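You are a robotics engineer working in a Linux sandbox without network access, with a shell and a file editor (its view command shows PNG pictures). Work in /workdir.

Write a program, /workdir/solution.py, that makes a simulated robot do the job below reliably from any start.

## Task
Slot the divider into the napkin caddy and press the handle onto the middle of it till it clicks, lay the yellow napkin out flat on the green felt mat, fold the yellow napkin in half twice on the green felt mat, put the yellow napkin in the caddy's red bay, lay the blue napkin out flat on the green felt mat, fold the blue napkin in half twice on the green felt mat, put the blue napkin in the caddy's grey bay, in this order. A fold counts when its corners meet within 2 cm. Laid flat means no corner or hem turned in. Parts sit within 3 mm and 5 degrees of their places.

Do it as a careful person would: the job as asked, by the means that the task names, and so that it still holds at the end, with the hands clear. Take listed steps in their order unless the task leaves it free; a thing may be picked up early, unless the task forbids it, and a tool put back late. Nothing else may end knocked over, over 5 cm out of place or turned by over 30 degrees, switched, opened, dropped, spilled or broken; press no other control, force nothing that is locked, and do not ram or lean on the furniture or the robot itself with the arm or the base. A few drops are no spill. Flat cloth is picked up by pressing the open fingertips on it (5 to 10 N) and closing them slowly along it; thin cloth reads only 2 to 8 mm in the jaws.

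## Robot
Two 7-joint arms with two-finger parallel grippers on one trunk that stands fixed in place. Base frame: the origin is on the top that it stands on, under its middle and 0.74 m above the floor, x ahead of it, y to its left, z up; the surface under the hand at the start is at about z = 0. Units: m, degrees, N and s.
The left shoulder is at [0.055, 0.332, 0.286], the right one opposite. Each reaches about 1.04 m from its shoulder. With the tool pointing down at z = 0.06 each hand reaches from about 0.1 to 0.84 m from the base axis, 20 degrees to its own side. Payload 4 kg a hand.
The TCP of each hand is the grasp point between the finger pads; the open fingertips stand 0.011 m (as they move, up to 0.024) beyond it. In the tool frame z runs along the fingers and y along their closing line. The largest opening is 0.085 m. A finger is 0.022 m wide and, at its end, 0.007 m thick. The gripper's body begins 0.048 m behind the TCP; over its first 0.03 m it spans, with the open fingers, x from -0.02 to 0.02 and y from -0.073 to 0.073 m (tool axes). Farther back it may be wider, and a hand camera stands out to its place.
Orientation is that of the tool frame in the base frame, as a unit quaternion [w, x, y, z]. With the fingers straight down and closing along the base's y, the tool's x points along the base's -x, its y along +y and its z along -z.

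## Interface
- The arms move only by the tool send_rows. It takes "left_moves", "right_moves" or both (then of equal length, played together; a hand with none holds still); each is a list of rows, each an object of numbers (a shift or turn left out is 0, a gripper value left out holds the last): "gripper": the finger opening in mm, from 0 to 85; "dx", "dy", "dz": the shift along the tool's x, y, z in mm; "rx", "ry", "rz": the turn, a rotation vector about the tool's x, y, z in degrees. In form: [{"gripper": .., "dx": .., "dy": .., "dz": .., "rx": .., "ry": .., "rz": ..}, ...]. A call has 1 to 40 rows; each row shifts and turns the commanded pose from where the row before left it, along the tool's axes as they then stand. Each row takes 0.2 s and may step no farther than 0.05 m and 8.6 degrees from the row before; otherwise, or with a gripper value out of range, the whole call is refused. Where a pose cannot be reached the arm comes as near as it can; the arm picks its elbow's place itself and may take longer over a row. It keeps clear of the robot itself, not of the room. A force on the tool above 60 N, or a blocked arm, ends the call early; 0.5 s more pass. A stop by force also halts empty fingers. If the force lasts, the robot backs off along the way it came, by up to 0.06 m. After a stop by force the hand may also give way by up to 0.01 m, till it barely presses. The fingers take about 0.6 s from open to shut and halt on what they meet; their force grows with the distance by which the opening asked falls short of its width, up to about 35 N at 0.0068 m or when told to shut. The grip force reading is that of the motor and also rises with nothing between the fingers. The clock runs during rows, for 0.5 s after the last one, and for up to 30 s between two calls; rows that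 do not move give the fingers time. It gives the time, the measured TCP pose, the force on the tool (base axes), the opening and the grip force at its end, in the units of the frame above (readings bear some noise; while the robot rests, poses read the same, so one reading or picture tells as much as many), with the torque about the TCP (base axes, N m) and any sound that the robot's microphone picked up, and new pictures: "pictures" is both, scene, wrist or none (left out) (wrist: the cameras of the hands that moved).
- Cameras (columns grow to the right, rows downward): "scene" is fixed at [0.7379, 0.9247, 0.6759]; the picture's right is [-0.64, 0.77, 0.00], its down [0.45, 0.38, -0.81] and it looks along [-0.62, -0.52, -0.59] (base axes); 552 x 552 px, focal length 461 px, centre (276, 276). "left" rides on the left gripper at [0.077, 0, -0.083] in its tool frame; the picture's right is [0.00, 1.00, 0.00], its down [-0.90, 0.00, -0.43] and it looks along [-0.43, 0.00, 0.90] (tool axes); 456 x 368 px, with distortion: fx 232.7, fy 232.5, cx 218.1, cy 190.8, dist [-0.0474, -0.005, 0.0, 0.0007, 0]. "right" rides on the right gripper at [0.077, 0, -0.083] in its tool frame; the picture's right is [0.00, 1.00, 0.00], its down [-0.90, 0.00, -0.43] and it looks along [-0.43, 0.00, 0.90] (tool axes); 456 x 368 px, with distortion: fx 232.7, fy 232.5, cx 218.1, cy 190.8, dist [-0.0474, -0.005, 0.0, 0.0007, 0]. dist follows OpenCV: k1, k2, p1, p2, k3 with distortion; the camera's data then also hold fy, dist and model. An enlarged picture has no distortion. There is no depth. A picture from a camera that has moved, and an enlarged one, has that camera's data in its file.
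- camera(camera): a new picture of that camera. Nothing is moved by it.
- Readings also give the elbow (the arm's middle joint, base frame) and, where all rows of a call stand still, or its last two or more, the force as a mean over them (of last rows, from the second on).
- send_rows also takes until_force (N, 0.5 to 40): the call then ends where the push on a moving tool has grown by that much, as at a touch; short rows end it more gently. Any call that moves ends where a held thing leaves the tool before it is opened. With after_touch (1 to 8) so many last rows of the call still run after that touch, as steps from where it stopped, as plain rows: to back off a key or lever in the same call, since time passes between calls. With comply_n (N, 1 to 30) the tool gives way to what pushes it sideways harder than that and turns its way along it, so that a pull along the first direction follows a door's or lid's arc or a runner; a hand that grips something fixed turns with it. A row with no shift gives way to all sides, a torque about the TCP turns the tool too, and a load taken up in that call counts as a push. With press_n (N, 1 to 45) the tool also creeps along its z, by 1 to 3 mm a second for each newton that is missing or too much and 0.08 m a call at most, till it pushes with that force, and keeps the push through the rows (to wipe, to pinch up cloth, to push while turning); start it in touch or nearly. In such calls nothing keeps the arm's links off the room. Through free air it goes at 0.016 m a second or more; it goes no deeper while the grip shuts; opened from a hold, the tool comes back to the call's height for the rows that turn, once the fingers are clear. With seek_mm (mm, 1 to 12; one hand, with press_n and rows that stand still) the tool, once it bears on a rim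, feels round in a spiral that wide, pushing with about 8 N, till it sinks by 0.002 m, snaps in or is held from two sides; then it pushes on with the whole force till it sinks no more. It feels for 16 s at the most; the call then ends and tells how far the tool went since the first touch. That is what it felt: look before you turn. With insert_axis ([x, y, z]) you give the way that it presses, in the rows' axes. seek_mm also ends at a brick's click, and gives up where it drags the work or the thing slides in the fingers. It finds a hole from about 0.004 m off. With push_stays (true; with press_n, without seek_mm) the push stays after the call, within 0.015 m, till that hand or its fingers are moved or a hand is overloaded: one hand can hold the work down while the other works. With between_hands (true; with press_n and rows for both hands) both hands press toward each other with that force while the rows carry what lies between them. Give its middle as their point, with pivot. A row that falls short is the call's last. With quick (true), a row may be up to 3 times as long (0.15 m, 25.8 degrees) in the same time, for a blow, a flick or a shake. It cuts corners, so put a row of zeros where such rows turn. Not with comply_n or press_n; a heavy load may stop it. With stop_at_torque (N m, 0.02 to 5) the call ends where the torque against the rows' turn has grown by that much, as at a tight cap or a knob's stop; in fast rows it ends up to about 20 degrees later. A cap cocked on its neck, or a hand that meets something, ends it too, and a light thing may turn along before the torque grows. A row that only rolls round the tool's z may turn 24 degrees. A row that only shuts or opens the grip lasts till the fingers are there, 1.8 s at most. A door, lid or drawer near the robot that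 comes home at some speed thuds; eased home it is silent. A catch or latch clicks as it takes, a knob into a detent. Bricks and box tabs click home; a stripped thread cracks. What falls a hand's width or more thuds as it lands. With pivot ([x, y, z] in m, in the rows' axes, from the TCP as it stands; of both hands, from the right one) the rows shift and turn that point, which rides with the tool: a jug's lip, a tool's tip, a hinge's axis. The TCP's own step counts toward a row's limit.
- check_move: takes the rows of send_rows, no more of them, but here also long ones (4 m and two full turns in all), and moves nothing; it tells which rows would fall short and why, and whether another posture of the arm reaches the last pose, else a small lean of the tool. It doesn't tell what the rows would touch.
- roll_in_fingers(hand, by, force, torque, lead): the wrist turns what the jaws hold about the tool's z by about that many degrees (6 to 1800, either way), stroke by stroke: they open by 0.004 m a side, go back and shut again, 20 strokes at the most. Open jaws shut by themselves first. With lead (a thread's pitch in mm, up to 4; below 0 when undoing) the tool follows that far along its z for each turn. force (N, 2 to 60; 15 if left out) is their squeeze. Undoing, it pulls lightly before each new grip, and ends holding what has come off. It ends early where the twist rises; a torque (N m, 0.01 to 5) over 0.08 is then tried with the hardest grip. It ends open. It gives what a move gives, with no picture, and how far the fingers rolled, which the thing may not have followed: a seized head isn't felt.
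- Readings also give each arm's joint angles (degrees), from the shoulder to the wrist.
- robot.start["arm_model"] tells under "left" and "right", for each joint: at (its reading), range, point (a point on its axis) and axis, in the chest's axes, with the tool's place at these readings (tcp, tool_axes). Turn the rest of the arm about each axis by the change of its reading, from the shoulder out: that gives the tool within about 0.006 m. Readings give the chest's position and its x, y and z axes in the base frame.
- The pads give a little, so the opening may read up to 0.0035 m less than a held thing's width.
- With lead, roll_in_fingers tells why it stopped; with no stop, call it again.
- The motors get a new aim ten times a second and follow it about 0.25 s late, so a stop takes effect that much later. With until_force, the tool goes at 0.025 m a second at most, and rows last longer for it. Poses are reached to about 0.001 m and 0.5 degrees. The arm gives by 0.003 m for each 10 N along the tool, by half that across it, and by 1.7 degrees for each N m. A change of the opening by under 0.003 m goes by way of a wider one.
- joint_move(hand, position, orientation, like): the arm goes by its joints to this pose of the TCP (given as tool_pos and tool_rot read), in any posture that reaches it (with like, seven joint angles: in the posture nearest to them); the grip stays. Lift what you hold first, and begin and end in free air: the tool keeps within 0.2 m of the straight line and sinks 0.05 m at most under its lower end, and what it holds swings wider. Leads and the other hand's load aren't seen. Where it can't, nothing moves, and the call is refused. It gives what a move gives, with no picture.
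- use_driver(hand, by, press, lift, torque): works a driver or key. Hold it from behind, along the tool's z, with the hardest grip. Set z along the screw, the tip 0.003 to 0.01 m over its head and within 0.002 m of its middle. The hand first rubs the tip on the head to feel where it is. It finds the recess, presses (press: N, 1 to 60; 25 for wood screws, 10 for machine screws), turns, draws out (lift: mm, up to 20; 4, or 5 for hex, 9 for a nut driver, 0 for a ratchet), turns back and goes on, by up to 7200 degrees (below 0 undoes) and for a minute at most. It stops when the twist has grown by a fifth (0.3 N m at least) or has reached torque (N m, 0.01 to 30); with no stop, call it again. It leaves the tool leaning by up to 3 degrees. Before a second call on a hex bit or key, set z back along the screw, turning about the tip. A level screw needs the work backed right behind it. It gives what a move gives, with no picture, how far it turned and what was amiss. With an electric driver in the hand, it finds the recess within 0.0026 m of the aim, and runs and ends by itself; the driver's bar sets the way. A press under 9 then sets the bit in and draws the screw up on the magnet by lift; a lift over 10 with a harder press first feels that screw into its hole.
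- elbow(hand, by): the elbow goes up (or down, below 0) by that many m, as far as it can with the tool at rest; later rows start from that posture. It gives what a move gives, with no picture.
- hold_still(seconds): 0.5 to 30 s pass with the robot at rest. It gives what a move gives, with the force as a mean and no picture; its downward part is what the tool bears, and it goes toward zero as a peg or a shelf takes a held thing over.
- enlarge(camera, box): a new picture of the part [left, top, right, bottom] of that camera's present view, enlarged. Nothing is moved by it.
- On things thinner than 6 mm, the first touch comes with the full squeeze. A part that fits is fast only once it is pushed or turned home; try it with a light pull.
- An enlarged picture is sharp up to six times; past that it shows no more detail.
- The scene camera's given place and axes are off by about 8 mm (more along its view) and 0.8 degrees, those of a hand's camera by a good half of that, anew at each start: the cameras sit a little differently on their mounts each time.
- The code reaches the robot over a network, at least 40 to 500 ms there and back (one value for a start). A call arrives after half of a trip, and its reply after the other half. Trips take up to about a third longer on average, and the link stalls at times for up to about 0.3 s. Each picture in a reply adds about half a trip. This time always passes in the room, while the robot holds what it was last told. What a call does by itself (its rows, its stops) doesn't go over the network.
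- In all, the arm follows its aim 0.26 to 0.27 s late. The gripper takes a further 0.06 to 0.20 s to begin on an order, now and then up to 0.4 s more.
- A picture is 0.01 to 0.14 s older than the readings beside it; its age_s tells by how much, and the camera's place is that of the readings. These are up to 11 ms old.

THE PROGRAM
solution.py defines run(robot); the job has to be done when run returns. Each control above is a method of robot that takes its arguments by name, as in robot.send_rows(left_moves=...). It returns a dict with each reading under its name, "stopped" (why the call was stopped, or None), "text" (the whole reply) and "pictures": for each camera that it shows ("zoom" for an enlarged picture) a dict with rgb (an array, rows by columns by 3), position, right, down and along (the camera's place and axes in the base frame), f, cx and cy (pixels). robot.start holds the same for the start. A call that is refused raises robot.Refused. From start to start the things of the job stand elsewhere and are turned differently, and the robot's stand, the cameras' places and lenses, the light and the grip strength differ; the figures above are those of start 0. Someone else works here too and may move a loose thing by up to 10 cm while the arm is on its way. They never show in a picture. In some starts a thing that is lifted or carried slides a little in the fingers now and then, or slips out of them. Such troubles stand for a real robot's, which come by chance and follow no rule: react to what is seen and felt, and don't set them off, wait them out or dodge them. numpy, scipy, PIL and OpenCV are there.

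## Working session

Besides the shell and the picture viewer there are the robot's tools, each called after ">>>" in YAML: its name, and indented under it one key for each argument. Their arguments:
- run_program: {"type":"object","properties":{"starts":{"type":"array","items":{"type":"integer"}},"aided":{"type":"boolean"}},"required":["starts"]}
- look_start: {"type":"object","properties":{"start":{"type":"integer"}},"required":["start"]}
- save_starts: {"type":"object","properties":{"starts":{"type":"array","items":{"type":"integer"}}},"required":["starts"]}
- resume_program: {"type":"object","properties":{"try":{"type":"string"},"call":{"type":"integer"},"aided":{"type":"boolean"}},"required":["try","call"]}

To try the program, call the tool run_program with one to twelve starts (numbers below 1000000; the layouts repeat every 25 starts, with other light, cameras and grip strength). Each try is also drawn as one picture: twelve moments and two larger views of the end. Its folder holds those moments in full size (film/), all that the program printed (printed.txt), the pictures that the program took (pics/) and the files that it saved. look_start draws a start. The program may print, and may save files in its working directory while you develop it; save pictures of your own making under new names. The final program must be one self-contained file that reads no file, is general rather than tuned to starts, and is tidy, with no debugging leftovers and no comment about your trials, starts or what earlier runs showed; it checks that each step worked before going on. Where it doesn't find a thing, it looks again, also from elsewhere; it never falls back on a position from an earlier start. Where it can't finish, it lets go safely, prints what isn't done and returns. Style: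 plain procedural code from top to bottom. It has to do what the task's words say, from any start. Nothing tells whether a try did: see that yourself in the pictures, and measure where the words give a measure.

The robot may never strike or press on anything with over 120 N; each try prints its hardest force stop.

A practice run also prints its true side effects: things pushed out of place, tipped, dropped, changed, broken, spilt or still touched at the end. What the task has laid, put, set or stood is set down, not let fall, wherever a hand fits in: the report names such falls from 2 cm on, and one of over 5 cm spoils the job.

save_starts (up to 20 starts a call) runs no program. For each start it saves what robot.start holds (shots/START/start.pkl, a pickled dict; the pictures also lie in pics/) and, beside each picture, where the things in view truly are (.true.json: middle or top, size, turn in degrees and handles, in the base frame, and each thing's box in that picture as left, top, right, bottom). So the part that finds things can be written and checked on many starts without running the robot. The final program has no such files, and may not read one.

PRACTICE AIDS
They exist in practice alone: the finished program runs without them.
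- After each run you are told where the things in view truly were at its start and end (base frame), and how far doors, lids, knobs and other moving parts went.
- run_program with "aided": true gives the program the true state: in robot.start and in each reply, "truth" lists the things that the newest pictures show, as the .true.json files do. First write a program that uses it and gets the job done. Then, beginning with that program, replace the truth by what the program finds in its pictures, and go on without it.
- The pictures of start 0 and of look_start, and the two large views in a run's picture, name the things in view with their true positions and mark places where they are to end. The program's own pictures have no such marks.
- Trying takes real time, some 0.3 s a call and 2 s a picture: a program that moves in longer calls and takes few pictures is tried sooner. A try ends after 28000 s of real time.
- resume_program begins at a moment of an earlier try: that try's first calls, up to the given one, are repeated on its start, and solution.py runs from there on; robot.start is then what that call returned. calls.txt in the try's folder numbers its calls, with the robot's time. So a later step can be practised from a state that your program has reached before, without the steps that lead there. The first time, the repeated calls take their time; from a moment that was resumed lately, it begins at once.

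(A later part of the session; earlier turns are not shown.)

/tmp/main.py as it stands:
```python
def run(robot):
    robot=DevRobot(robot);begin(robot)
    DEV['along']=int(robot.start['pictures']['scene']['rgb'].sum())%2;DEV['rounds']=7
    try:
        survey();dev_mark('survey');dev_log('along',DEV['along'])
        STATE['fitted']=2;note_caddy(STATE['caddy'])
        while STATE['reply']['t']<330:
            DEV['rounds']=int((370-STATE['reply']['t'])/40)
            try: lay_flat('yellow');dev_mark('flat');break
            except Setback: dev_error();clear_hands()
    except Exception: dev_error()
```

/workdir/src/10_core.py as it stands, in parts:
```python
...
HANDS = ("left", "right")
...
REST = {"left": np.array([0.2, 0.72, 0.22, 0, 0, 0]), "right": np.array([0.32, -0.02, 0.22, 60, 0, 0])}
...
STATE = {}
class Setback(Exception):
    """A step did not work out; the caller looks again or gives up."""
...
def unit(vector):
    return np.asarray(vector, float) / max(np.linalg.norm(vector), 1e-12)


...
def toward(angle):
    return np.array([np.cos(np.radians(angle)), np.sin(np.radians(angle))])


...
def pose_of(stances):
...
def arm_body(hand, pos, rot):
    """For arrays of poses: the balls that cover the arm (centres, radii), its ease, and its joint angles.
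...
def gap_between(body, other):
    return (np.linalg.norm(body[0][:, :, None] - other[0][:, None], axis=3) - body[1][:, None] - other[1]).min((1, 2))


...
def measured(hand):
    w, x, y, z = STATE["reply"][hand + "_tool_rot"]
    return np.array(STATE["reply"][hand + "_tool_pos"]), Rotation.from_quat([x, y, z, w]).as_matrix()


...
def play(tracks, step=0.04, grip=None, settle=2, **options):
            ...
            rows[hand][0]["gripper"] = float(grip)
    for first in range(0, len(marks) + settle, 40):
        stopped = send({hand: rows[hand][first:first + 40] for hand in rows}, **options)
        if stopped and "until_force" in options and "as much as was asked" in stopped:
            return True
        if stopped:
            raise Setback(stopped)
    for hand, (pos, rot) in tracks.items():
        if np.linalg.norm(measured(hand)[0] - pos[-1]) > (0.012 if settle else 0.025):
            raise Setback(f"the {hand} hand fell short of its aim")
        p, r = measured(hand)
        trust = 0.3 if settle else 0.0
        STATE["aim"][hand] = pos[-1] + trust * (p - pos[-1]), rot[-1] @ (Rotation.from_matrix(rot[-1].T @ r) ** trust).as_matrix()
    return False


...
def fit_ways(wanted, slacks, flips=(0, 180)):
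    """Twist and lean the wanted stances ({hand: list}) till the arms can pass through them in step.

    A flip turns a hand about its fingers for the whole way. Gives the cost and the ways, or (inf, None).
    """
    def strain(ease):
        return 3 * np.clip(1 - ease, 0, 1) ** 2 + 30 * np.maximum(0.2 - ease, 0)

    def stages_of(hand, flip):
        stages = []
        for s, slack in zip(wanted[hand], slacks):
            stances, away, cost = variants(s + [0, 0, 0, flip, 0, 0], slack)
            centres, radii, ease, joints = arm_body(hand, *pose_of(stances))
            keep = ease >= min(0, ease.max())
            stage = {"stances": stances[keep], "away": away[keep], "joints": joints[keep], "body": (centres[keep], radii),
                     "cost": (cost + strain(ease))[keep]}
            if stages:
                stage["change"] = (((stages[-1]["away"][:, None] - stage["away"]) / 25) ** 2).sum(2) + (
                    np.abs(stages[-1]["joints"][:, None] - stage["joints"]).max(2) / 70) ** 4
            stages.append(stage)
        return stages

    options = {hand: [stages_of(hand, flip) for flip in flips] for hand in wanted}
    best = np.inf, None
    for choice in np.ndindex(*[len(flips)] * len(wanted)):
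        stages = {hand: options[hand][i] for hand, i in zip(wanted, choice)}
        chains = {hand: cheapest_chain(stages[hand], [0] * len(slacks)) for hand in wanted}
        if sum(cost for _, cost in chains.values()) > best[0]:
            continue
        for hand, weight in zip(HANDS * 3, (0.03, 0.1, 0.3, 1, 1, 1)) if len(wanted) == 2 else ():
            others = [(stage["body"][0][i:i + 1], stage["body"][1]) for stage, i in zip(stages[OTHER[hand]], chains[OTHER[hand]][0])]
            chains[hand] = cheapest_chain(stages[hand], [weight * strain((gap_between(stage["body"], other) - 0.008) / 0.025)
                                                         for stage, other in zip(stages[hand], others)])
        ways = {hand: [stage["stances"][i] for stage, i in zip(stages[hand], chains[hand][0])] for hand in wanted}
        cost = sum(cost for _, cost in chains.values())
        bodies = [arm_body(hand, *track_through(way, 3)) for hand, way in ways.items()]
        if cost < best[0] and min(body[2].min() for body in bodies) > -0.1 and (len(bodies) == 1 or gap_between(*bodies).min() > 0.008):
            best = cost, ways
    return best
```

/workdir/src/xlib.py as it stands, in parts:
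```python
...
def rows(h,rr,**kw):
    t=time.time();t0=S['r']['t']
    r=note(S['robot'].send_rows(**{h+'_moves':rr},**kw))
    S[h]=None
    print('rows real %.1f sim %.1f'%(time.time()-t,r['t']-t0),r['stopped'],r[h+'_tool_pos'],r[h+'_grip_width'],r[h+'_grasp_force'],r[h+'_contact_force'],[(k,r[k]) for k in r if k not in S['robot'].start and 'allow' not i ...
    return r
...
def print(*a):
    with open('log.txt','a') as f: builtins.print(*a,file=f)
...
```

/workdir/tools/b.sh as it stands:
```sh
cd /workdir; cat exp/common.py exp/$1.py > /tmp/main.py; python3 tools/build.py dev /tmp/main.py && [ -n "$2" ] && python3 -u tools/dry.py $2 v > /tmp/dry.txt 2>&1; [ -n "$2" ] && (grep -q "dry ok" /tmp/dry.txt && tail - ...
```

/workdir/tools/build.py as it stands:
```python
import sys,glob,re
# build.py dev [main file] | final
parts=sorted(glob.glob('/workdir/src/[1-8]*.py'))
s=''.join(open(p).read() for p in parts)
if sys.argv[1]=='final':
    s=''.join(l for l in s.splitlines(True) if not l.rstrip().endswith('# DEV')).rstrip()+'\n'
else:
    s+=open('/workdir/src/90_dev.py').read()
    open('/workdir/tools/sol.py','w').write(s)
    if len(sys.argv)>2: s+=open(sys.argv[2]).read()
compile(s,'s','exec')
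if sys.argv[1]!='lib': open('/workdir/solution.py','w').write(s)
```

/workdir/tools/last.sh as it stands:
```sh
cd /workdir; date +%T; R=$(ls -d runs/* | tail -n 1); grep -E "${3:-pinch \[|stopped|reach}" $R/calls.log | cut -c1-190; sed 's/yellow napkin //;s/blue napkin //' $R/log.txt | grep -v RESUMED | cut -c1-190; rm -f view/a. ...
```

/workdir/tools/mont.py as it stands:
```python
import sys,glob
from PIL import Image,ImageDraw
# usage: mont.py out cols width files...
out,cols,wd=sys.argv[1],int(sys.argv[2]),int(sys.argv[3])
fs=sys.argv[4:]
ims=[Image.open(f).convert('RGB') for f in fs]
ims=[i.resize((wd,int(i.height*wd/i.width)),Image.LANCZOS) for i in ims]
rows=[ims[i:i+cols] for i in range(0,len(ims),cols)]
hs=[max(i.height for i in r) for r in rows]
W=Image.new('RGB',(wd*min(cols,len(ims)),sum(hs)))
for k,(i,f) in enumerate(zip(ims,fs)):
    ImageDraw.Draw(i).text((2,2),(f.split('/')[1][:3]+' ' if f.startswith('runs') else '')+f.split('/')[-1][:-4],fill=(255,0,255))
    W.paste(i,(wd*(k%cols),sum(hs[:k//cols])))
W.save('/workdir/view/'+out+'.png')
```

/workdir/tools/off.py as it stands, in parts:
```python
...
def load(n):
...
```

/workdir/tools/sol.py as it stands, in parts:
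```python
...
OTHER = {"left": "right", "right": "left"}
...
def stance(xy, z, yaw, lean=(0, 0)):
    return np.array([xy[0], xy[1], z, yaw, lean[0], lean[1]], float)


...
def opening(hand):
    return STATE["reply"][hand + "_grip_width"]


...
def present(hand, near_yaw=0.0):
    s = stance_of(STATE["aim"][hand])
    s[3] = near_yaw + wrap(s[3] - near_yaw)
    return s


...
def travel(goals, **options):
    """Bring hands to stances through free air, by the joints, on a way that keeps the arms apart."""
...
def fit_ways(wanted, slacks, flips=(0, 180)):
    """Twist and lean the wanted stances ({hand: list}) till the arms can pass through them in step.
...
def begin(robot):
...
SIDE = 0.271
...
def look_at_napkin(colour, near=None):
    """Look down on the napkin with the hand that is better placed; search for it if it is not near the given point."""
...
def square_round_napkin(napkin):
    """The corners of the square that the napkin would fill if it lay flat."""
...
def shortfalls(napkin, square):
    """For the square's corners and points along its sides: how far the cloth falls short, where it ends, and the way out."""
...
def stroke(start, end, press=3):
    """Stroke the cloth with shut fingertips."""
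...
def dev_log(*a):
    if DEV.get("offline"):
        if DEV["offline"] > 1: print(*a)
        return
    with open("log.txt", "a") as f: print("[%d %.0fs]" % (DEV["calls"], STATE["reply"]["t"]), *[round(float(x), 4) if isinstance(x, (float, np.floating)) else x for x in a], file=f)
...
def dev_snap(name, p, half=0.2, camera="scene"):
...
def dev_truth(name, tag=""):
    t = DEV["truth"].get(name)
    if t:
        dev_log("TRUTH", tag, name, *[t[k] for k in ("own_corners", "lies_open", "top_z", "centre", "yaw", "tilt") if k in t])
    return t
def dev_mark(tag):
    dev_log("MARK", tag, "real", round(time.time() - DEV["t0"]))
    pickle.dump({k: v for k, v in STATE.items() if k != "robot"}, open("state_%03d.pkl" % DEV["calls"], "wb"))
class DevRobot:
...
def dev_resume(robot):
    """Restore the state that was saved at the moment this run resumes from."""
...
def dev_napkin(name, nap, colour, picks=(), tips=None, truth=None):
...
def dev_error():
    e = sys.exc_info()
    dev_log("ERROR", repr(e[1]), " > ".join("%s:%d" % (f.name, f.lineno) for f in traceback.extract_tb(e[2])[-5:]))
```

View /workdir/view/a.png

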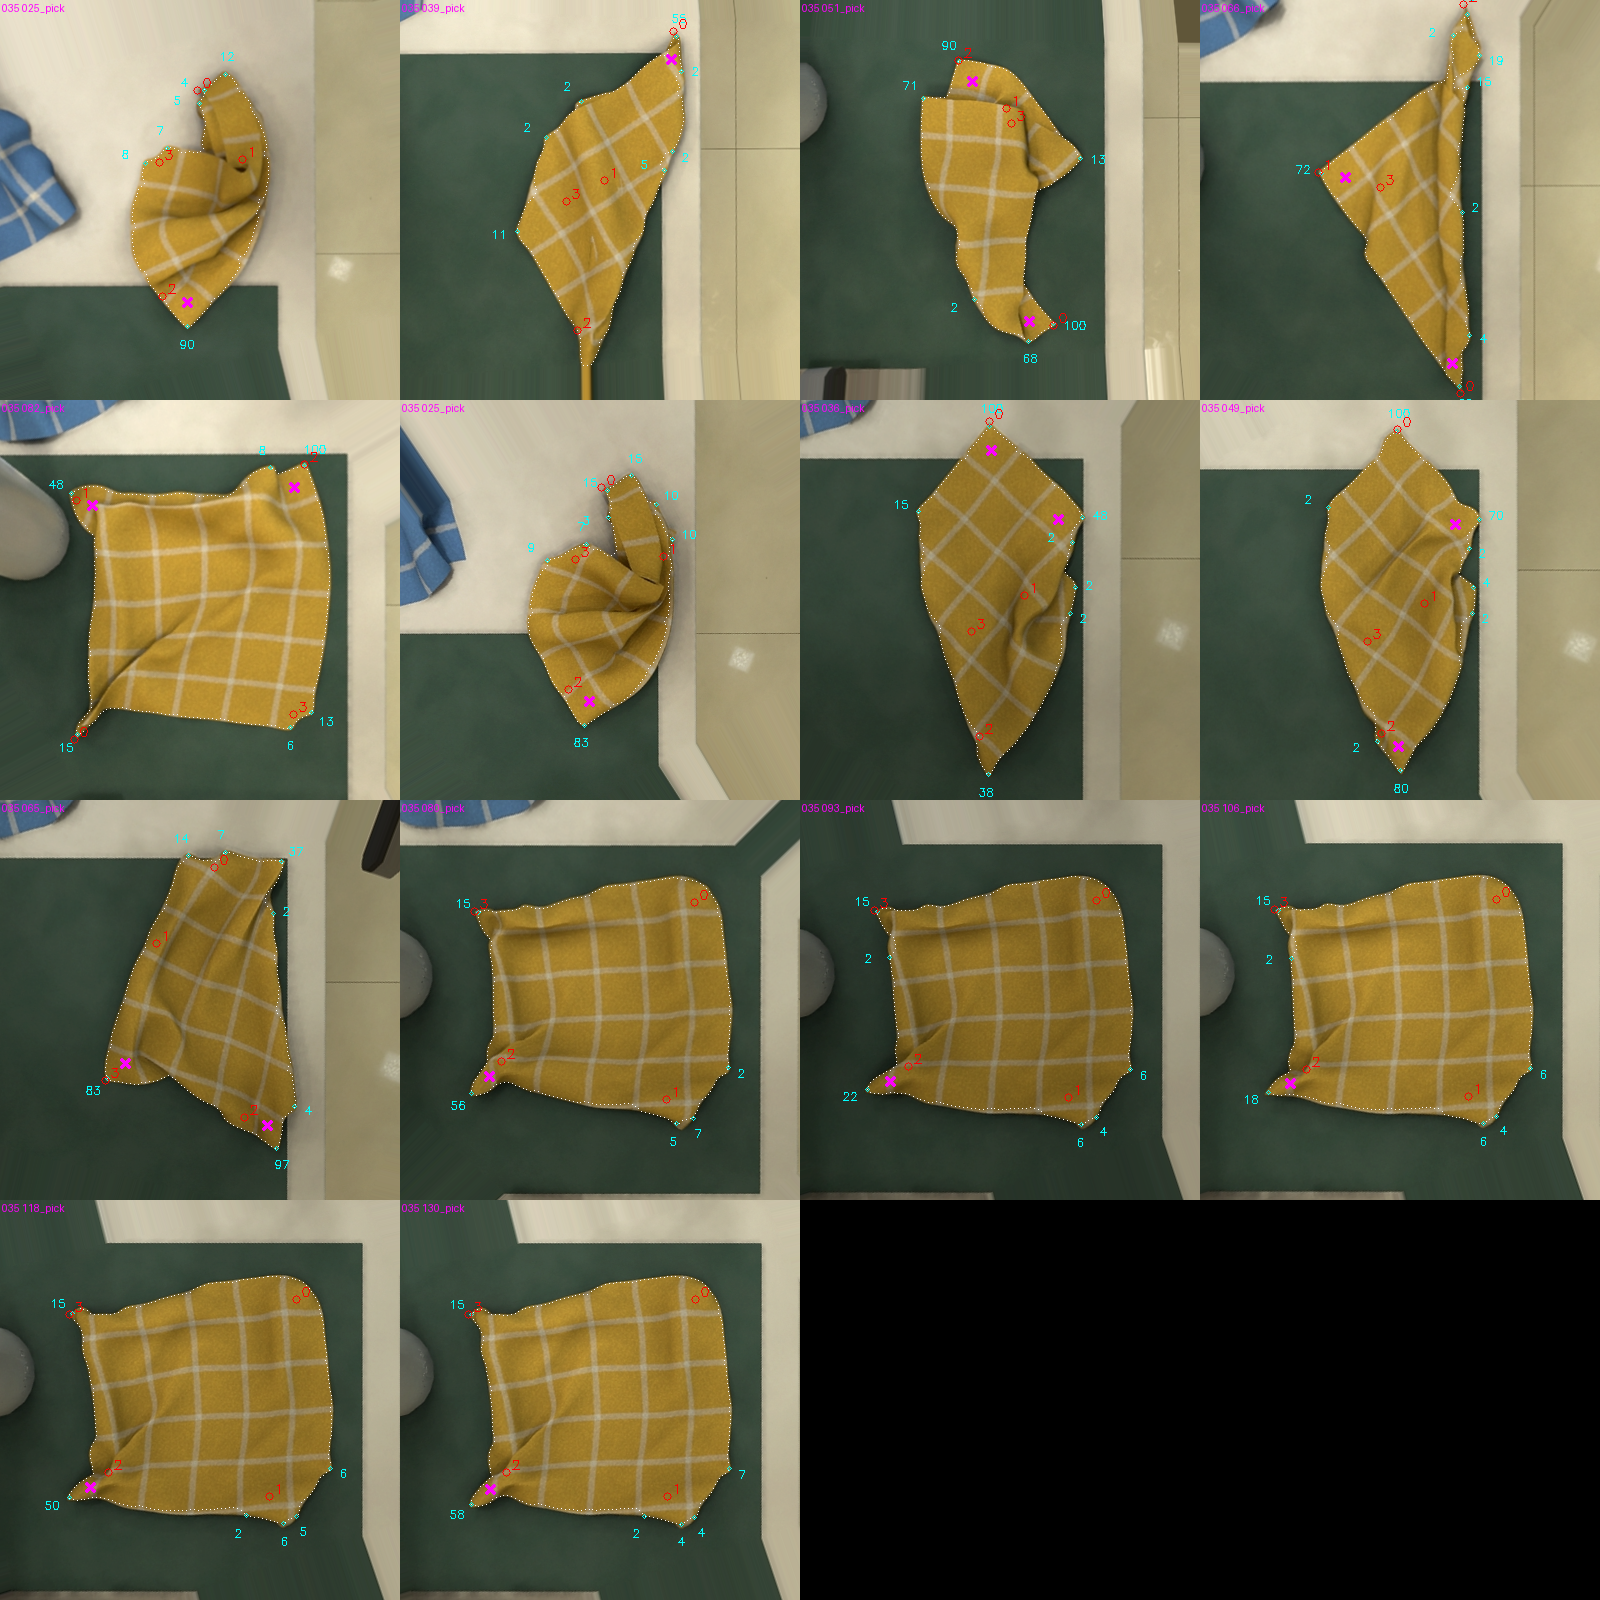

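```bash
cd /workdir && python3 - <<'E'
import pickle,glob
v=pickle.load(open(sorted(glob.glob('runs/035_start205/v/082*'))[-1],'rb'))
print(v['truth']['yellow napkin']); print(v['rgb'].shape)
E
grep -h TRUTH runs/012_start7/log.txt runs/011_start7/log.txt | cut -c1-220 | tail -12; ls runs/01[0-2]_start7/d exp; cat exp/old_common.py | head -70; which gcc cc; python3 -c "import mujoco"
```

```text
{'name': 'yellow napkin', 'centre': [0.233, 0.398, 0.009], 'corners': [[0.348, 0.511, 0.004], [0.113, 0.535, 0.005], [0.115, 0.296, 0.025], [0.343, 0.26, 0.004]], 'top_z': 0.035, 'own_corners': [[0.113, 0.535, 0.005], [0.115, 0.296, 0.025], [0.343, 0.26, 0.004], [0.332, 0.51, 0.004]], 'lies_open': 0.73}
(373, 456, 3)
[34 97s] TRUTH  yellow napkin [[0.294, 0.204, 0.009], [0.316, 0.331, 0.004], [0.273, 0.495, 0.011], [0.295, 0.366, 0.005]] 0.28 0.04 [0.327, 0.329, 0.017]
[40 134s] TRUTH hang yellow napkin [[0.367, 0.197, 0.262], [0.379, 0.33, 0.12], [0.379, 0.54, 0.275], [0.379, 0.304, 0.15]] 0.13 0.292 [0.378, 0.325, 0.239]
[49 152s] TRUTH  yellow napkin [[0.206, 0.195, 0.001], [0.388, 0.318, 0.01], [0.216, 0.518, 0.009], [0.359, 0.293, 0.004]] 0.46 0.026 [0.263, 0.319, 0.006]
[55 191s] TRUTH hang yellow napkin [[0.286, 0.368, 0.004], [0.426, 0.554, 0.068], [0.382, 0.532, 0.268], [0.429, 0.505, 0.036]] 0.18 0.287 [0.371, 0.478, 0.112]
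[64 208s] TRUTH  yellow napkin [[0.275, 0.416, 0.01], [0.457, 0.524, 0.023], [0.228, 0.523, 0.005], [0.445, 0.504, 0.018]] 0.24 0.049 [0.359, 0.485, 0.02]
[70 242s] TRUTH hang yellow napkin [[0.362, 0.475, 0.023], [0.378, 0.488, 0.278], [0.382, 0.234, 0.262], [0.383, 0.239, 0.066]] 0.13 0.292 [0.373, 0.365, 0.17]
[79 260s] TRUTH  yellow napkin [[0.433, 0.494, 0.004], [0.188, 0.479, 0.01], [0.149, 0.241, 0.021], [0.407, 0.225, 0.004]] 0.9 0.021 [0.294, 0.364, 0.006]
[85 286s] TRUTH hang yellow napkin [[0.387, 0.179, 0.065], [0.328, 0.306, 0.01], [0.419, 0.156, 0.04], [0.379, 0.15, 0.261]] 0.24 0.289 [0.372, 0.201, 0.121]
[94 303s] TRUTH  yellow napkin [[0.445, 0.124, 0.001], [0.306, 0.258, 0.01], [0.441, 0.142, 0.036], [0.226, 0.142, 0.008]] 0.35 0.043 [0.35, 0.177, 0.015]
exp:
c1.py
c2.py
c3.py
common.py
e1.py
e10.py
e11.py
e12.py
e13.py
e14.py
e15.py
e2.py
e3.py
e4.py
e5.py
e6.py
e7.py
e8.py
e9.py
old_cloth.py
old_common.py
u1.py

runs/012_start7/d:
021_top.png
034_top.png
042_hang.png
044_laid.png
049_top.png
057_hang.png
059_laid.png
064_top.png
072_hang.png
074_laid.png
079_top.png
087_hang.png
089_laid.png
094_top.png
N='yellow napkin'
def top(tag,near=(0.3,0.36)):
    nap=look_at_napkin('yellow',near);dev_napkin('top',nap,'yellow');dev_snap('side',np.r_[nap['middle'],0.02],0.15)
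    return np.array(dev_truth(N,tag)['own_corners'])[:,:2]
def corners():
    snapshot('scene');return np.array(dev_truth(N)['own_corners'])[:,:2]
def seat(ways):
    out={}
    for h,w in ways.items():
        x=pose_of(w[0])[1][:,0];off=0.009*np.clip(x[2]/0.17,-1,1)*x
        out[h]=[s+np.r_[off,0,0,0] for s in w]
    return out
def part(W,a,b=None): return {h:w[a:b] for h,w in W.items()}
def first(W): return {h:w[0] for h,w in W.items()}
def plough(S,inward,width,press=5,n=5):
    touch_down(S,width,press)
    rows={}
    for h in S:
        d=STATE['aim'][h][1].T@np.r_[inward[h],0]*(width/2-3)/n
        rows[h]=[dict(gripper=width*(1-k/n),dx=d[0],dy=d[1],dz=d[2]) for k in range(1,n+1)]+[{'dz':0.}]*3
    send(rows,press_n=press)
def rise(hands,by,step=0.01):
    try: shift(hands,(0,0,by),step=step)
    except Setback as e: dev_log('rise',e)
    for h in hands: STATE['aim'][h]=measured(h)grep: runs/011_start7/log.txt: No such file or directory
which: no gcc in (/usr/local/sbin:/usr/local/bin:/usr/sbin:/usr/bin:/sbin:/bin)
which: no cc in (/usr/local/sbin:/usr/local/bin:/usr/sbin:/usr/bin:/sbin:/bin)
```

```bash
cd /workdir && python3 tools/mont.py a 4 420 runs/012_start7/d/06[4]* runs/012_start7/d/07* runs/035_start205/d/07* runs/035_start201/d/07*; cat exp/e5.py | head -40; ls -la exp/e[3-7].py; ls -ld runs/012_start7; grep -n "def pinch" -A14 exp/old_cloth.py
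```

```text
def run(robot):
    robot=DevRobot(robot);dev_resume(robot);N='yellow napkin'
    def top(tag):
        nap=look_at_napkin('yellow',(0.28,0.36));dev_napkin('top',nap,'yellow');dev_snap('side',[0.28,0.36,0.02],0.17)
        return np.array(dev_truth(N,tag)['own_corners'])[:,:2]
    snapshot('scene');C=np.array(dev_truth(N)['own_corners'])[:,:2]
    s=pinch_stance(C[1]+[0.012,-0.004],45,-22)
    travel({'left':at_height(s,0.08)},grip=0);touch_down({'left':s},0,3)
    move({'left':[present('left')+[-0.025,0.02,0,0,0,0]]},step=0.006,press_n=3,settle=0);shift(['left'],(0,0,0.07))
    C=top('ironed')
    a,b=(C[0]+C[1])/2,(C[2]+C[3])/2;v=unit(a-b);yaw=heading(v)
    S={'left':pinch_stance(a-0.02*v,yaw,-8),'right':pinch_stance(b+0.02*v,yaw,8)}
    travel({h:at_height(S[h],0.08) for h in HANDS},grip=50)
    pinch(S,50);dev_tips('shut')
    move({h:[at_height(S[h],0.16)] for h in HANDS},step=0.02);dev_snap('hang',[0.28,0.36,0.08],0.17);dev_truth(N,'hang')
    move({h:[S[h]+[0.06,0,0.15,0,0,0],S[h]+[-0.055,0,0.02,0,0,0],S[h]+[-0.075,0,0.012,0,0,0]] for h in HANDS},step=0.015);dev_snap('laid',[0.28,0.36,0.03],0.17)
    let_go(HANDS,40)
    C=top('fold1');dev_mark('fold1')
    c=np.array(DEV['truth'][N]['centre'][:2]);yaw=heading(C[0]+C[1]-C[2]-C[3])-90
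    s=pinch_stance(c,yaw,-16);S={'left':s}
    travel({'left':at_height(s,0.08)},grip=60);pinch(S,60,8);dev_tips('shut',['left'],0.08)
    move({'left':[at_height(s,0.17)]},step=0.02);dev_snap('hang',[0.28,0.36,0.08],0.17);dev_truth(N,'hang')
    move({'left':[s+[0,0.06,0.15,0,0,0],s+[0,-0.055,0.025,0,0,0],s+[0,-0.075,0.015,0,0,0]]},step=0.015);dev_snap('laid',[0.28,0.36,0.03],0.17)
    let_go(['left'],45);top('fold2');dev_mark('fold2')
-rw-r--r-- 1 agent agent 1189 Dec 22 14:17 exp/e3.py
-rw-r--r-- 1 agent agent 1272 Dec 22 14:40 exp/e4.py
-rw-r--r-- 1 agent agent 1703 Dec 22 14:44 exp/e5.py
-rw-r--r-- 1 agent agent 2030 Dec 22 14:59 exp/e6.py
-rw-r--r-- 1 agent agent 2113 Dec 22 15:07 exp/e7.py
drwxr-xr-x 6 agent agent 4096 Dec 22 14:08 runs/012_start7
70:def pinch_stance(xy, yaw, lean):
71-    """Fingertips on the table at a point, leaning about the closing line so that both touch."""
72-    edge = 0.009 * np.clip(lean / 10, -1, 1)
73-    return stance(xy + edge * np.cos(np.radians(lean)) * toward(yaw), MAT_TOP + abs(edge * np.sin(np.radians(lean))), yaw, lean * toward(yaw))
74-
75-
76-def touch_down(stances, width, press):
77-    """Set the fingertips on the cloth and press."""
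78-    move({hand: [drawn_back(s, 0.025), drawn_back(s, 0.004)] for hand, s in stances.items()}, step=0.02, grip=width, settle=1)
79-    for _ in range(5):
80-        send({hand: [{"dz": 0.0}] * 3 for hand in stances}, press_n=press)
81-        if all(STATE["reply"][hand + "_contact_force"][2] > 0.65 * press for hand in stances):
82-            return
83-    raise Setback("the fingertips felt no table")
84-
--
86:def pinch(stances, width=PINCH_MM, press=6):
87-    """Press the open fingertips on the cloth and shut them along it."""
88-    touch_down(stances, width, press)
89-    send({hand: [{"gripper": width / 2}, {"gripper": 0.0}, {"dz": 0.0}] for hand in stances}, press_n=press)
90-
91-
92-def let_go(hands, mm=35):
93-    set_grip(hands, mm)
94-    shift(hands, (0, 0, 0.07), step=0.02, settle=0)
95-
96-
97-def plan_pair(first, second, hold):
98-    """Which hand pinches which point and how: the two ways (lists of stances) from the table to holding it up."""
99-    plans = []
100-    for points in ({"left": first, "right": second}, {"left": second, "right": first}):
```

View /workdir/view/a.png

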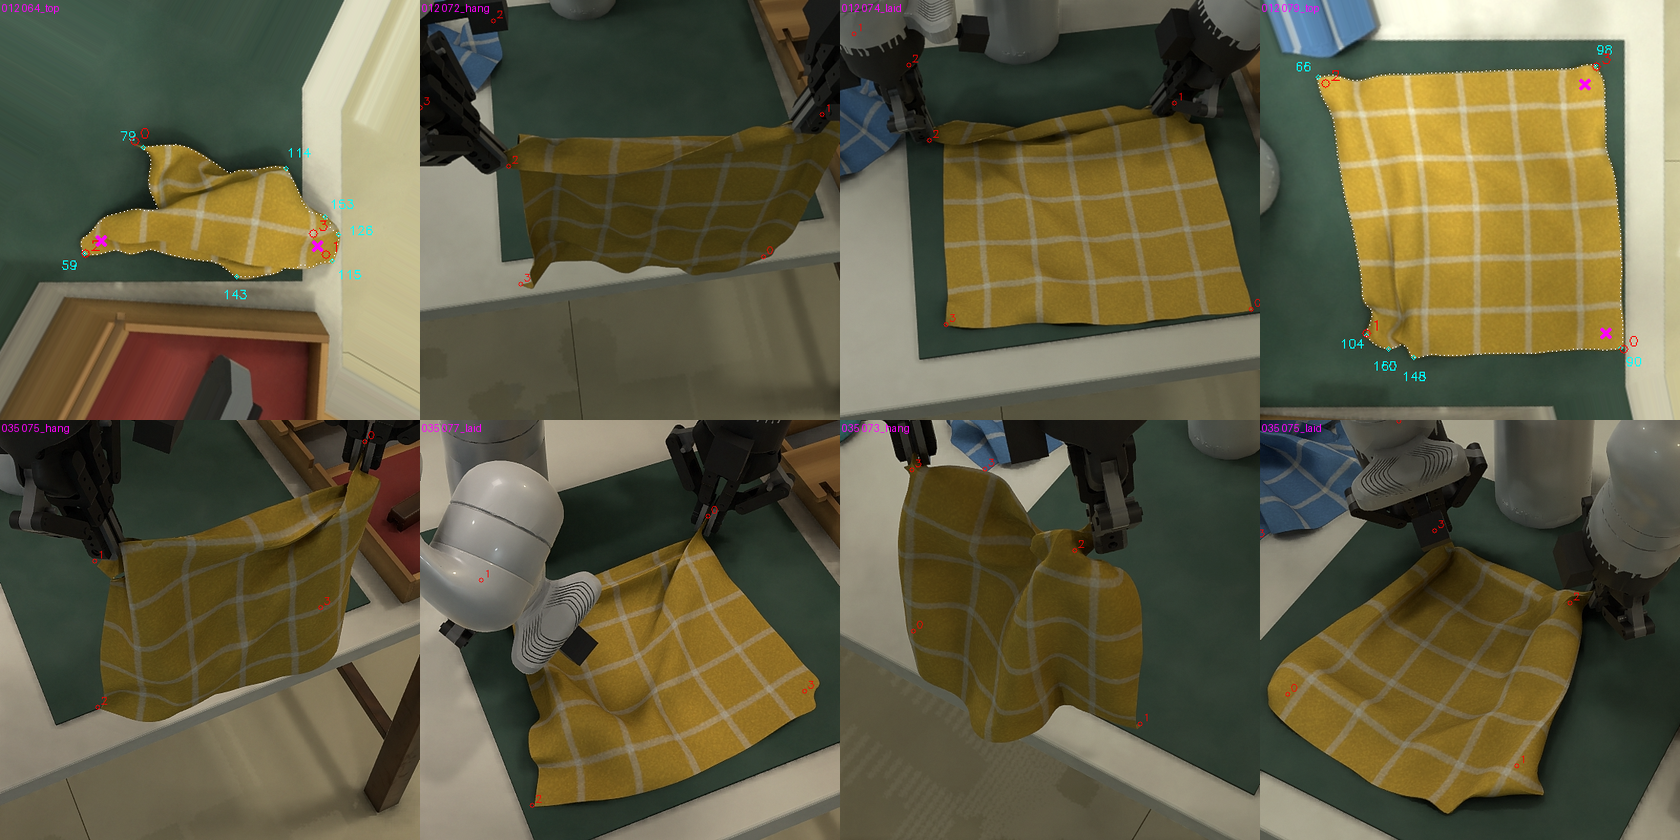

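```bash
cd /workdir && python3 - <<'E'
import re
p='src/10_core.py';s=open(p).read()
s=s.replace('''    A flip turns a hand about its fingers for the whole way. Gives the cost and the ways, or (inf, None).
''','''    A flip turns a hand about its fingers for the whole way; a hand without stances is at rest.
    Gives the cost and the ways, or (inf, None).
''')
s=s.replace('''            centres, radii, ease, joints = arm_body(hand, *pose_of(stances))
            keep''','''            centres, radii, ease, joints = arm_body(hand, *pose_of(stances))
            for body in resting:
                ease = np.minimum(ease, (gap_between((centres, radii), body) - 0.008) / 0.025)
            keep''')
s=s.replace('''    options = {hand: [stages_of''','''    resting = [arm_body(hand, *pose_of(REST[hand])) for hand in HANDS if hand not in wanted]
    options = {hand: [stages_of''')
s=s.replace("(len(bodies) == 1 or gap_between(*bodies).min() > 0.008)","gap_between(*bodies, *resting).min() > 0.008")
s=s.replace('''        if np.linalg.norm(measured(hand)[0] - pos[-1]) > (0.012 if settle else 0.025):
            raise Setback(f"the {hand} hand fell short of its aim")
''','''        if np.linalg.norm(measured(hand)[0] - pos[-1]) > (0.012 if settle else 0.025):
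            STATE["aim"].update({moved: measured(moved) for moved in tracks})
            raise Setback(f"the {hand} hand fell short of its aim")
''')
open(p,'w').write(s)
E
cat > exp/common.py <<'E'
def top(tag,near=None,colour='yellow',side=True):
    nap=look_at_napkin(colour,STATE['mat'][0][:2] if near is None else near);sq=square_round_napkin(nap);dev_napkin(tag,nap,colour,sq)
    if side: dev_snap('side',np.r_[nap['middle'],0.0],0.16)
    dev_truth(colour+' napkin',tag);dev_log('area',nap['area']/SIDE**2,np.array([1000*g[0] for g in shortfalls(nap,sq)]).round());dev_mark(tag)
    return nap,sq
E
cat > exp/i1.py <<'E'
def run(robot):
    robot=DevRobot(robot);dev_resume(robot)
    try:
        nap,sq=top('t')
        for a in (-135,45,-45,135):
            c=sq[np.argmax((sq-sq.mean(0))@toward(a))];o=unit(c-sq.mean(0))
            hem=nap['outline'][np.linalg.norm(nap['outline']-c,axis=1).argmin()]
            stroke(hem-0.02*o,hem+0.02*o)
            nap,sq=top('t')
    except Exception: dev_error()
E
bash tools/b.sh i1
```

```text
(no output)
```

>>> resume_program:
  try: "035_start205"
  call: 82
  aided: true

```text
start 205: the program ran to its end; ended at 219 s after 6 calls; force stops 0; side effects: none; picture: runs/036_start205/film.png
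truly, at the start (base frame, m): napkin caddy middle [0.213, 0.721, 0.02], turned 91.0 degrees; caddy divider middle [0.128, 0.719, 0.044], turned 91.0 degrees; caddy handle middle [0.303, 0.722, 0.017], turned 101.0 degrees; yellow napkin middle [0.325, 0.15, 0.016], its own corners [[0.305, 0.053, 0.001], [0.35, 0.122, 0.001], [0.27, 0.259, 0.005], [0.267, 0.125, 0.001]], 30% lying open; green felt mat top [0.2, 0.425, 0.003], turned 90.0 degrees; caddy's red bay top [0.304, 0.722, 0.006], turned 91.0 degrees; blue napkin middle [0.069, 0.118, 0.018], its own corners [[0.088, 0.096, 0.01], [-0.014, 0.076, 0.029], [-0.027, 0.206, 0.001], [0.171, 0.178, 0.001]], 37% lying open; caddy's grey bay top [0.122, 0.719, 0.006], turned 91.0 degrees; teal sock middle [0.22, -0.06, 0.004], its own corners (two of the hem, then the upper outer ends) [[0.363, -0.092, 0.005], [0.226, 0.006, 0.005], [0.069, -0.072, 0.006], [0.097, -0.122, 0.007]], the middle of its top edge [0.249, -0.064, 0.001], 100% lying open; teal sock middle [0.22, -0.165, 0.004], its own corners (two of the hem, then the upper outer ends) [[0.363, -0.197, 0.005], [0.226, -0.099, 0.005], [0.069, -0.177, 0.006], [0.097, -0.227, 0.007]], the middle of its top edge [0.249, -0.169, 0.001], 100% lying open
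truly, at the end (base frame, m): napkin caddy middle [0.213, 0.721, 0.02], turned 91.0 degrees; caddy divider middle [0.128, 0.719, 0.044], turned 91.0 degrees; caddy handle middle [0.303, 0.722, 0.017], turned 101.0 degrees; yellow napkin middle [0.233, 0.398, 0.009], its own corners [[0.113, 0.535, 0.005], [0.115, 0.296, 0.025], [0.343, 0.26, 0.004], [0.332, 0.51, 0.004]], 73% lying open; green felt mat top [0.2, 0.425, 0.003], turned 90.0 degrees; caddy's red bay top [0.304, 0.722, 0.006], turned 91.0 degrees; blue napkin middle [0.069, 0.118, 0.018], its own corners [[0.088, 0.096, 0.01], [-0.014, 0.076, 0.029], [-0.027, 0.206, 0.001], [0.171, 0.178, 0.001]], 37% lying open; caddy's grey bay top [0.122, 0.719, 0.006], turned 91.0 degrees; teal sock middle [0.22, -0.06, 0.004], its own corners (two of the hem, then the upper outer ends) [[0.363, -0.092, 0.005], [0.226, 0.006, 0.005], [0.069, -0.072, 0.006], [0.097, -0.122, 0.007]], the middle of its top edge [0.249, -0.064, 0.001], 100% lying open
```

```bash
cd /workdir && bash tools/last.sh 4 400 "."
```

```text
17:32:53
83 211.2 look_at_napkin>look_down>travel [9]  L 324.3,469.2,345.7 w85.4 F0.3,-0.2,0.4 j13/18 R 320.5,-20.3,245.0 w85.3 F-0.2,-0.9,0.7 j16/17  
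87 218.1 stroke>touch_down>travel [23]  L 200.1,720.8,244.6 w0.0 F0.5,0.5,-0.8 j17/3 R 135.3,294.4,90.7 w0.0 F-0.1,-0.2,-0.8 j52/15  
88 219.3 stroke>touch_down>move [7]  R 128.7,292.9,64.1 w0.0 F0.1,-1.0,0.8 j54/14  {'right hand out of reach, approached as far as the arm can': "row 3 (row 3: the arm would meet the robot's
[86 211s] TRUTH t [[0.113, 0.535, 0.005], [0.115, 0.296, 0.025], [0.343, 0.26, 0.004], [0.332, 0.51, 0.004]] 0.73 0.035 [0.233, 0.398, 0.009]
[86 211s] area 0.7421 [33.  2.  9. 20.  5. 13. 23.  0. 32. 19. 23. 36. 56. 10. 21. 35.]
[86 211s] MARK t real 483
[88 219s] ERROR Setback('the right hand fell short of its aim') run:1467 > stroke:1306 > touch_down:1139 > move:267 > play:249
```

```bash
cd /workdir && tail -n 1 runs/036_start205/calls.log; grep -h "out of reach" runs/0*/calls.log | cut -c1-520 | sed 's/.*approached as far as the arm can//' | sort | uniq -c | sort -rn | head -12; grep -h -B3 "out of reach" runs/035*/calls.log | cut -c1-200 | head -8
```

```text
88 219.3 stroke>touch_down>move [7]  R 128.7,292.9,64.1 w0.0 F0.1,-1.0,0.8 j54/14  {'right hand out of reach, approached as far as the arm can': "row 3 (row 3: the arm would meet the robot's body; short by 0.003 m and 0.0 degrees)"}
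     30 ': 'row 1'}
      1 ': 'row 5 (row 5: joint 1 at its end (1 is at the shoulder); short by 0.011 m and 0.0 degrees)'}
      1 ': 'row 14 (row 14: joint 1 at its end (1 is at the shoulder); short by 0.01 m and 4.0 degrees)'}
      1 ': "row 5 (row 5: the arm would meet the robot's body; short by 0.003 m and 0.0 degrees)"}
      1 ': "row 3 (row 3: the arm would meet the robot's body; short by 0.003 m and 0.0 degrees)"}
      1 ': "row 2 (row 2: the arm would meet the robot's body; short by 0.011 m and 2.0 degrees)"}
33 83.4 trail>let_go>move [7]  L 336.4,496.2,104.5 w28.0 F-0.3,0.9,0.0 j22/29  
34 87.2 look_at_napkin>look_down>travel [16]  L 366.1,266.0,364.4 w84.8 F0.5,-1.0,-0.2 j5/31 R 320.1,-20.0,243.3 w85.0 F0.2,-0.3,-0.4 j17/26  
37 93.7 pinch>touch_down>travel [24]  L 412.6,263.6,113.2 w47.9 F1.0,-0.1,0.1 j28/6 R 343.4,183.3,111.0 w47.9 F0.1,0.0,1.2 j42/40  
38 95.5 pinch>touch_down>travel [] {'hand': 'right', 'by': 0.15} R 343.4,183.0,111.5 w48.5 F0.5,-0.3,-0.3 j37/13  {'right hand out of reach, approached as far as the arm can': 'row 1'}
--
21 54.0 lay_flat>look_at_napkin>travel [27]  L 199.7,720.9,244.3 w85.2 F0.1,0.4,0.1 j21/-35 R 320.0,-19.9,244.4 w85.3 F-0.2,-0.5,0.4 j16/19  
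23 57.1 look_at_napkin>look_down>travel [10]  L 199.4,719.9,244.2 w85.2 F0.1,0.0,-0.9 j21/-35 R 306.4,88.6,264.0 w85.3 F0.7,0.7,-0.2 j18/18  
26 62.3 pinch>touch_down>travel [18]  L 274.1,213.8,144.5 w48.3 F-0.3,-0.2,1.0 j25/-53 R 320.4,-19.9,244.3 w47.9 F0.1,0.0,0.0 j16/19  
```

```bash
cd /workdir && cat > exp/p1.py <<'E'
def run(robot):
    raw=robot;robot=DevRobot(robot);begin(robot)
    rng=np.random.default_rng(int(robot.start['pictures']['scene']['rgb'].sum()))
    out=[]
    try:
        travel(REST,grip=48)
        for hand,base,ang in (('right',(0.24,0.2),(-110,20)),('left',(0.27,0.5),(-10,110))):
            for yaw in rng.uniform(0,360)+np.arange(0,360,90):
                cost,ways=fit_ways({hand:[stance(base,0.12,yaw)]*2},[(10,20,20)]*2,flips=(0,))
                if ways is None: continue
                try: travel({hand:ways[hand][0],OTHER[hand]:REST[OTHER[hand]]},grip=float(rng.choice([0,48])),settle=3)
                except Setback: dev_error();continue
                for k in range(14):
                    a=rng.uniform(*ang);lean=-rng.uniform(0,40)*toward(a+rng.uniform(-60,60)) if hand=='right' else -rng.uniform(20,45)*toward(a+rng.uniform(-30,30))
                    y=ways[hand][0][3]+rng.uniform(-45,45);col=STATE['shoulder']['left'][:2];z=rng.uniform(0.003,0.06)
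                    way=[present(hand,y),stance(col+0.2*toward(a),z,y,lean)]
                    S=list(np.linspace(way[0],way[1],9)[1:])+[stance(col+r*toward(a),z,y,lean) for r in np.arange(0.195,0.045,-0.005)]
                    P,R=pose_of(S);p,r=STATE['aim'][hand];rows=[]
                    for p2,r2 in zip(P,R):
                        rows.append(dict(zip(("dx","dy","dz","rx","ry","rz"),np.r_[r.T@(p2-p)*1000,Rotation.from_matrix(r.T@r2).as_rotvec(degrees=True)].tolist())));p,r=p2,r2
                    rep=raw.check_move(**{hand+'_moves':rows})
                    out.append((hand,np.array(S),rep['text'],opening(hand),STATE['reply'][hand+'_joint angles']))
                    pickle.dump(out,open('probe.pkl','wb'))
    except Exception: dev_error()
E
bash tools/b.sh p1
```

```text
(no output)
```

>>> run_program:
  starts: [0,1]
  aided: true

```text
start 0: the program ran to its end; ended at 67 s after 124 calls; force stops 0; side effects: none; picture: runs/037_start0/film.png
truly, at the start (base frame, m): napkin caddy middle [0.174, 0.669, 0.02], turned -87.0 degrees; caddy divider middle [0.259, 0.673, 0.044], turned -87.0 degrees; caddy handle middle [0.084, 0.664, 0.017], turned -77.0 degrees; yellow napkin middle [0.369, 0.111, 0.013], its own corners [[0.335, 0.021, 0.001], [0.419, 0.082, 0.001], [0.322, 0.215, 0.004], [0.301, 0.093, 0.001]], 34% lying open; green felt mat top [0.25, 0.375, 0.003], turned 90.0 degrees; caddy's red bay top [0.084, 0.664, 0.006], turned -87.0 degrees; blue napkin middle [0.113, 0.09, 0.017], its own corners [[0.11, 0.062, 0.001], [0.029, 0.131, 0.016], [0.061, 0.197, 0.007], [0.239, 0.081, 0.001]], 37% lying open; caddy's grey bay top [0.265, 0.674, 0.006], turned -87.0 degrees; teal sock middle [0.27, -0.11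, 0.004], its own corners (two of the hem, then the upper outer ends) [[0.413, -0.142, 0.005], [0.276, -0.044, 0.005], [0.119, -0.122, 0.006], [0.147, -0.172, 0.007]], the middle of its top edge [0.299, -0.114, 0.001], 100% lying open; teal sock middle [0.27, -0.215, 0.004], its own corners (two of the hem, then the upper outer ends) [[0.413, -0.247, 0.005], [0.276, -0.149, 0.005], [0.119, -0.227, 0.006], [0.147, -0.277, 0.007]], the middle of its top edge [0.299, -0.219, 0.001], 100% lying open
truly, at the end (base frame, m): napkin caddy middle [0.174, 0.669, 0.02], turned -87.0 degrees; caddy divider middle [0.259, 0.673, 0.044], turned -87.0 degrees; caddy handle middle [0.084, 0.664, 0.017], turned -77.0 degrees; yellow napkin middle [0.369, 0.111, 0.013], its own corners [[0.335, 0.021, 0.001], [0.419, 0.082, 0.001], [0.322, 0.215, 0.004], [0.301, 0.093, 0.001]], 34% lying open; green felt mat top [0.25, 0.375, 0.003], turned 90.0 degrees; caddy's red bay top [0.084, 0.664, 0.006], turned -87.0 degrees; blue napkin middle [0.113, 0.09, 0.017], its own corners [[0.11, 0.062, 0.001], [0.029, 0.131, 0.016], [0.061, 0.197, 0.007], [0.239, 0.081, 0.001]], 37% lying open; caddy's grey bay top [0.265, 0.674, 0.006], turned -87.0 degrees; teal sock middle [0.27, -0.11, 0.004], its own corners (two of the hem, then the upper outer ends) [[0.413, -0.142, 0.005], [0.276, -0.044, 0.005], [0.119, -0.122, 0.006], [0.147, -0.172, 0.007]], the middle of its top edge [0.299, -0.114, 0.001], 100% lying open; teal sock middle [0.27, -0.215, 0.004], its own corners (two of the hem, then the upper outer ends) [[0.413, -0.247, 0.005], [0.276, -0.149, 0.005], [0.119, -0.227, 0.006], [0.147, -0.277, 0.007]], the middle of its top edge [0.299, -0.219, 0.001], 100% lying open

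start 1: the program ran to its end; ended at 69 s after 124 calls; force stops 0; side effects: none; picture: runs/037_start1/film.png
truly, at the start (base frame, m): napkin caddy middle [0.131, 0.664, 0.02], turned -84.0 degrees; caddy divider middle [0.215, 0.674, 0.044], turned -84.0 degrees; caddy handle middle [0.041, 0.655, 0.017], turned -74.0 degrees; yellow napkin middle [0.398, 0.154, 0.018], its own corners [[0.379, 0.054, 0.001], [0.441, 0.123, 0.001], [0.346, 0.256, 0.007], [0.353, 0.126, 0.001]], 31% lying open; green felt mat top [0.25, 0.375, 0.003], turned 90.0 degrees; caddy's red bay top [0.041, 0.654, 0.006], turned -84.0 degrees; blue napkin middle [0.13, 0.07, 0.017], its own corners [[0.137, 0.017, 0.001], [0.049, 0.093, 0.01], [0.035, 0.152, 0.002], [0.24, 0.125, 0.001]], 39% lying open; caddy's grey bay top [0.221, 0.674, 0.006], turned -84.0 degrees; teal sock middle [0.27, -0.11, 0.004], its own corners (two of the hem, then the upper outer ends) [[0.413, -0.142, 0.005], [0.276, -0.044, 0.005], [0.119, -0.122, 0.006], [0.147, -0.172, 0.007]], the middle of its top edge [0.299, -0.114, 0.001], 100% lying open; teal sock middle [0.27, -0.215, 0.004], its own corners (two of the hem, then the upper outer ends) [[0.413, -0.247, 0.005], [0.276, -0.149, 0.005], [0.119, -0.227, 0.006], [0.147, -0.277, 0.007]], the middle of its top edge [0.299, -0.219, 0.001], 100% lying open
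truly, at the end (base frame, m): napkin caddy middle [0.131, 0.664, 0.02], turned -84.0 degrees; caddy divider middle [0.215, 0.674, 0.044], turned -84.0 degrees; caddy handle middle [0.041, 0.655, 0.017], turned -74.0 degrees; yellow napkin middle [0.398, 0.154, 0.018], its own corners [[0.379, 0.054, 0.001], [0.441, 0.123, 0.001], [0.346, 0.256, 0.007], [0.353, 0.126, 0.001]], 31% lying open; green felt mat top [0.25, 0.375, 0.003], turned 90.0 degrees; caddy's red bay top [0.041, 0.654, 0.006], turned -84.0 degrees; blue napkin middle [0.13, 0.07, 0.017], its own corners [[0.137, 0.017, 0.001], [0.049, 0.093, 0.01], [0.035, 0.152, 0.002], [0.24, 0.125, 0.001]], 39% lying open; caddy's grey bay top [0.221, 0.674, 0.006], turned -84.0 degrees; teal sock middle [0.27, -0.11, 0.004], its own corners (two of the hem, then the upper outer ends) [[0.413, -0.142, 0.005], [0.276, -0.044, 0.005], [0.119, -0.122, 0.006], [0.147, -0.172, 0.007]], the middle of its top edge [0.299, -0.114, 0.001], 100% lying open; teal sock middle [0.27, -0.215, 0.004], its own corners (two of the hem, then the upper outer ends) [[0.413, -0.247, 0.005], [0.276, -0.149, 0.005], [0.119, -0.227, 0.006], [0.147, -0.277, 0.007]], the middle of its top edge [0.299, -0.219, 0.001], 100% lying open
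```

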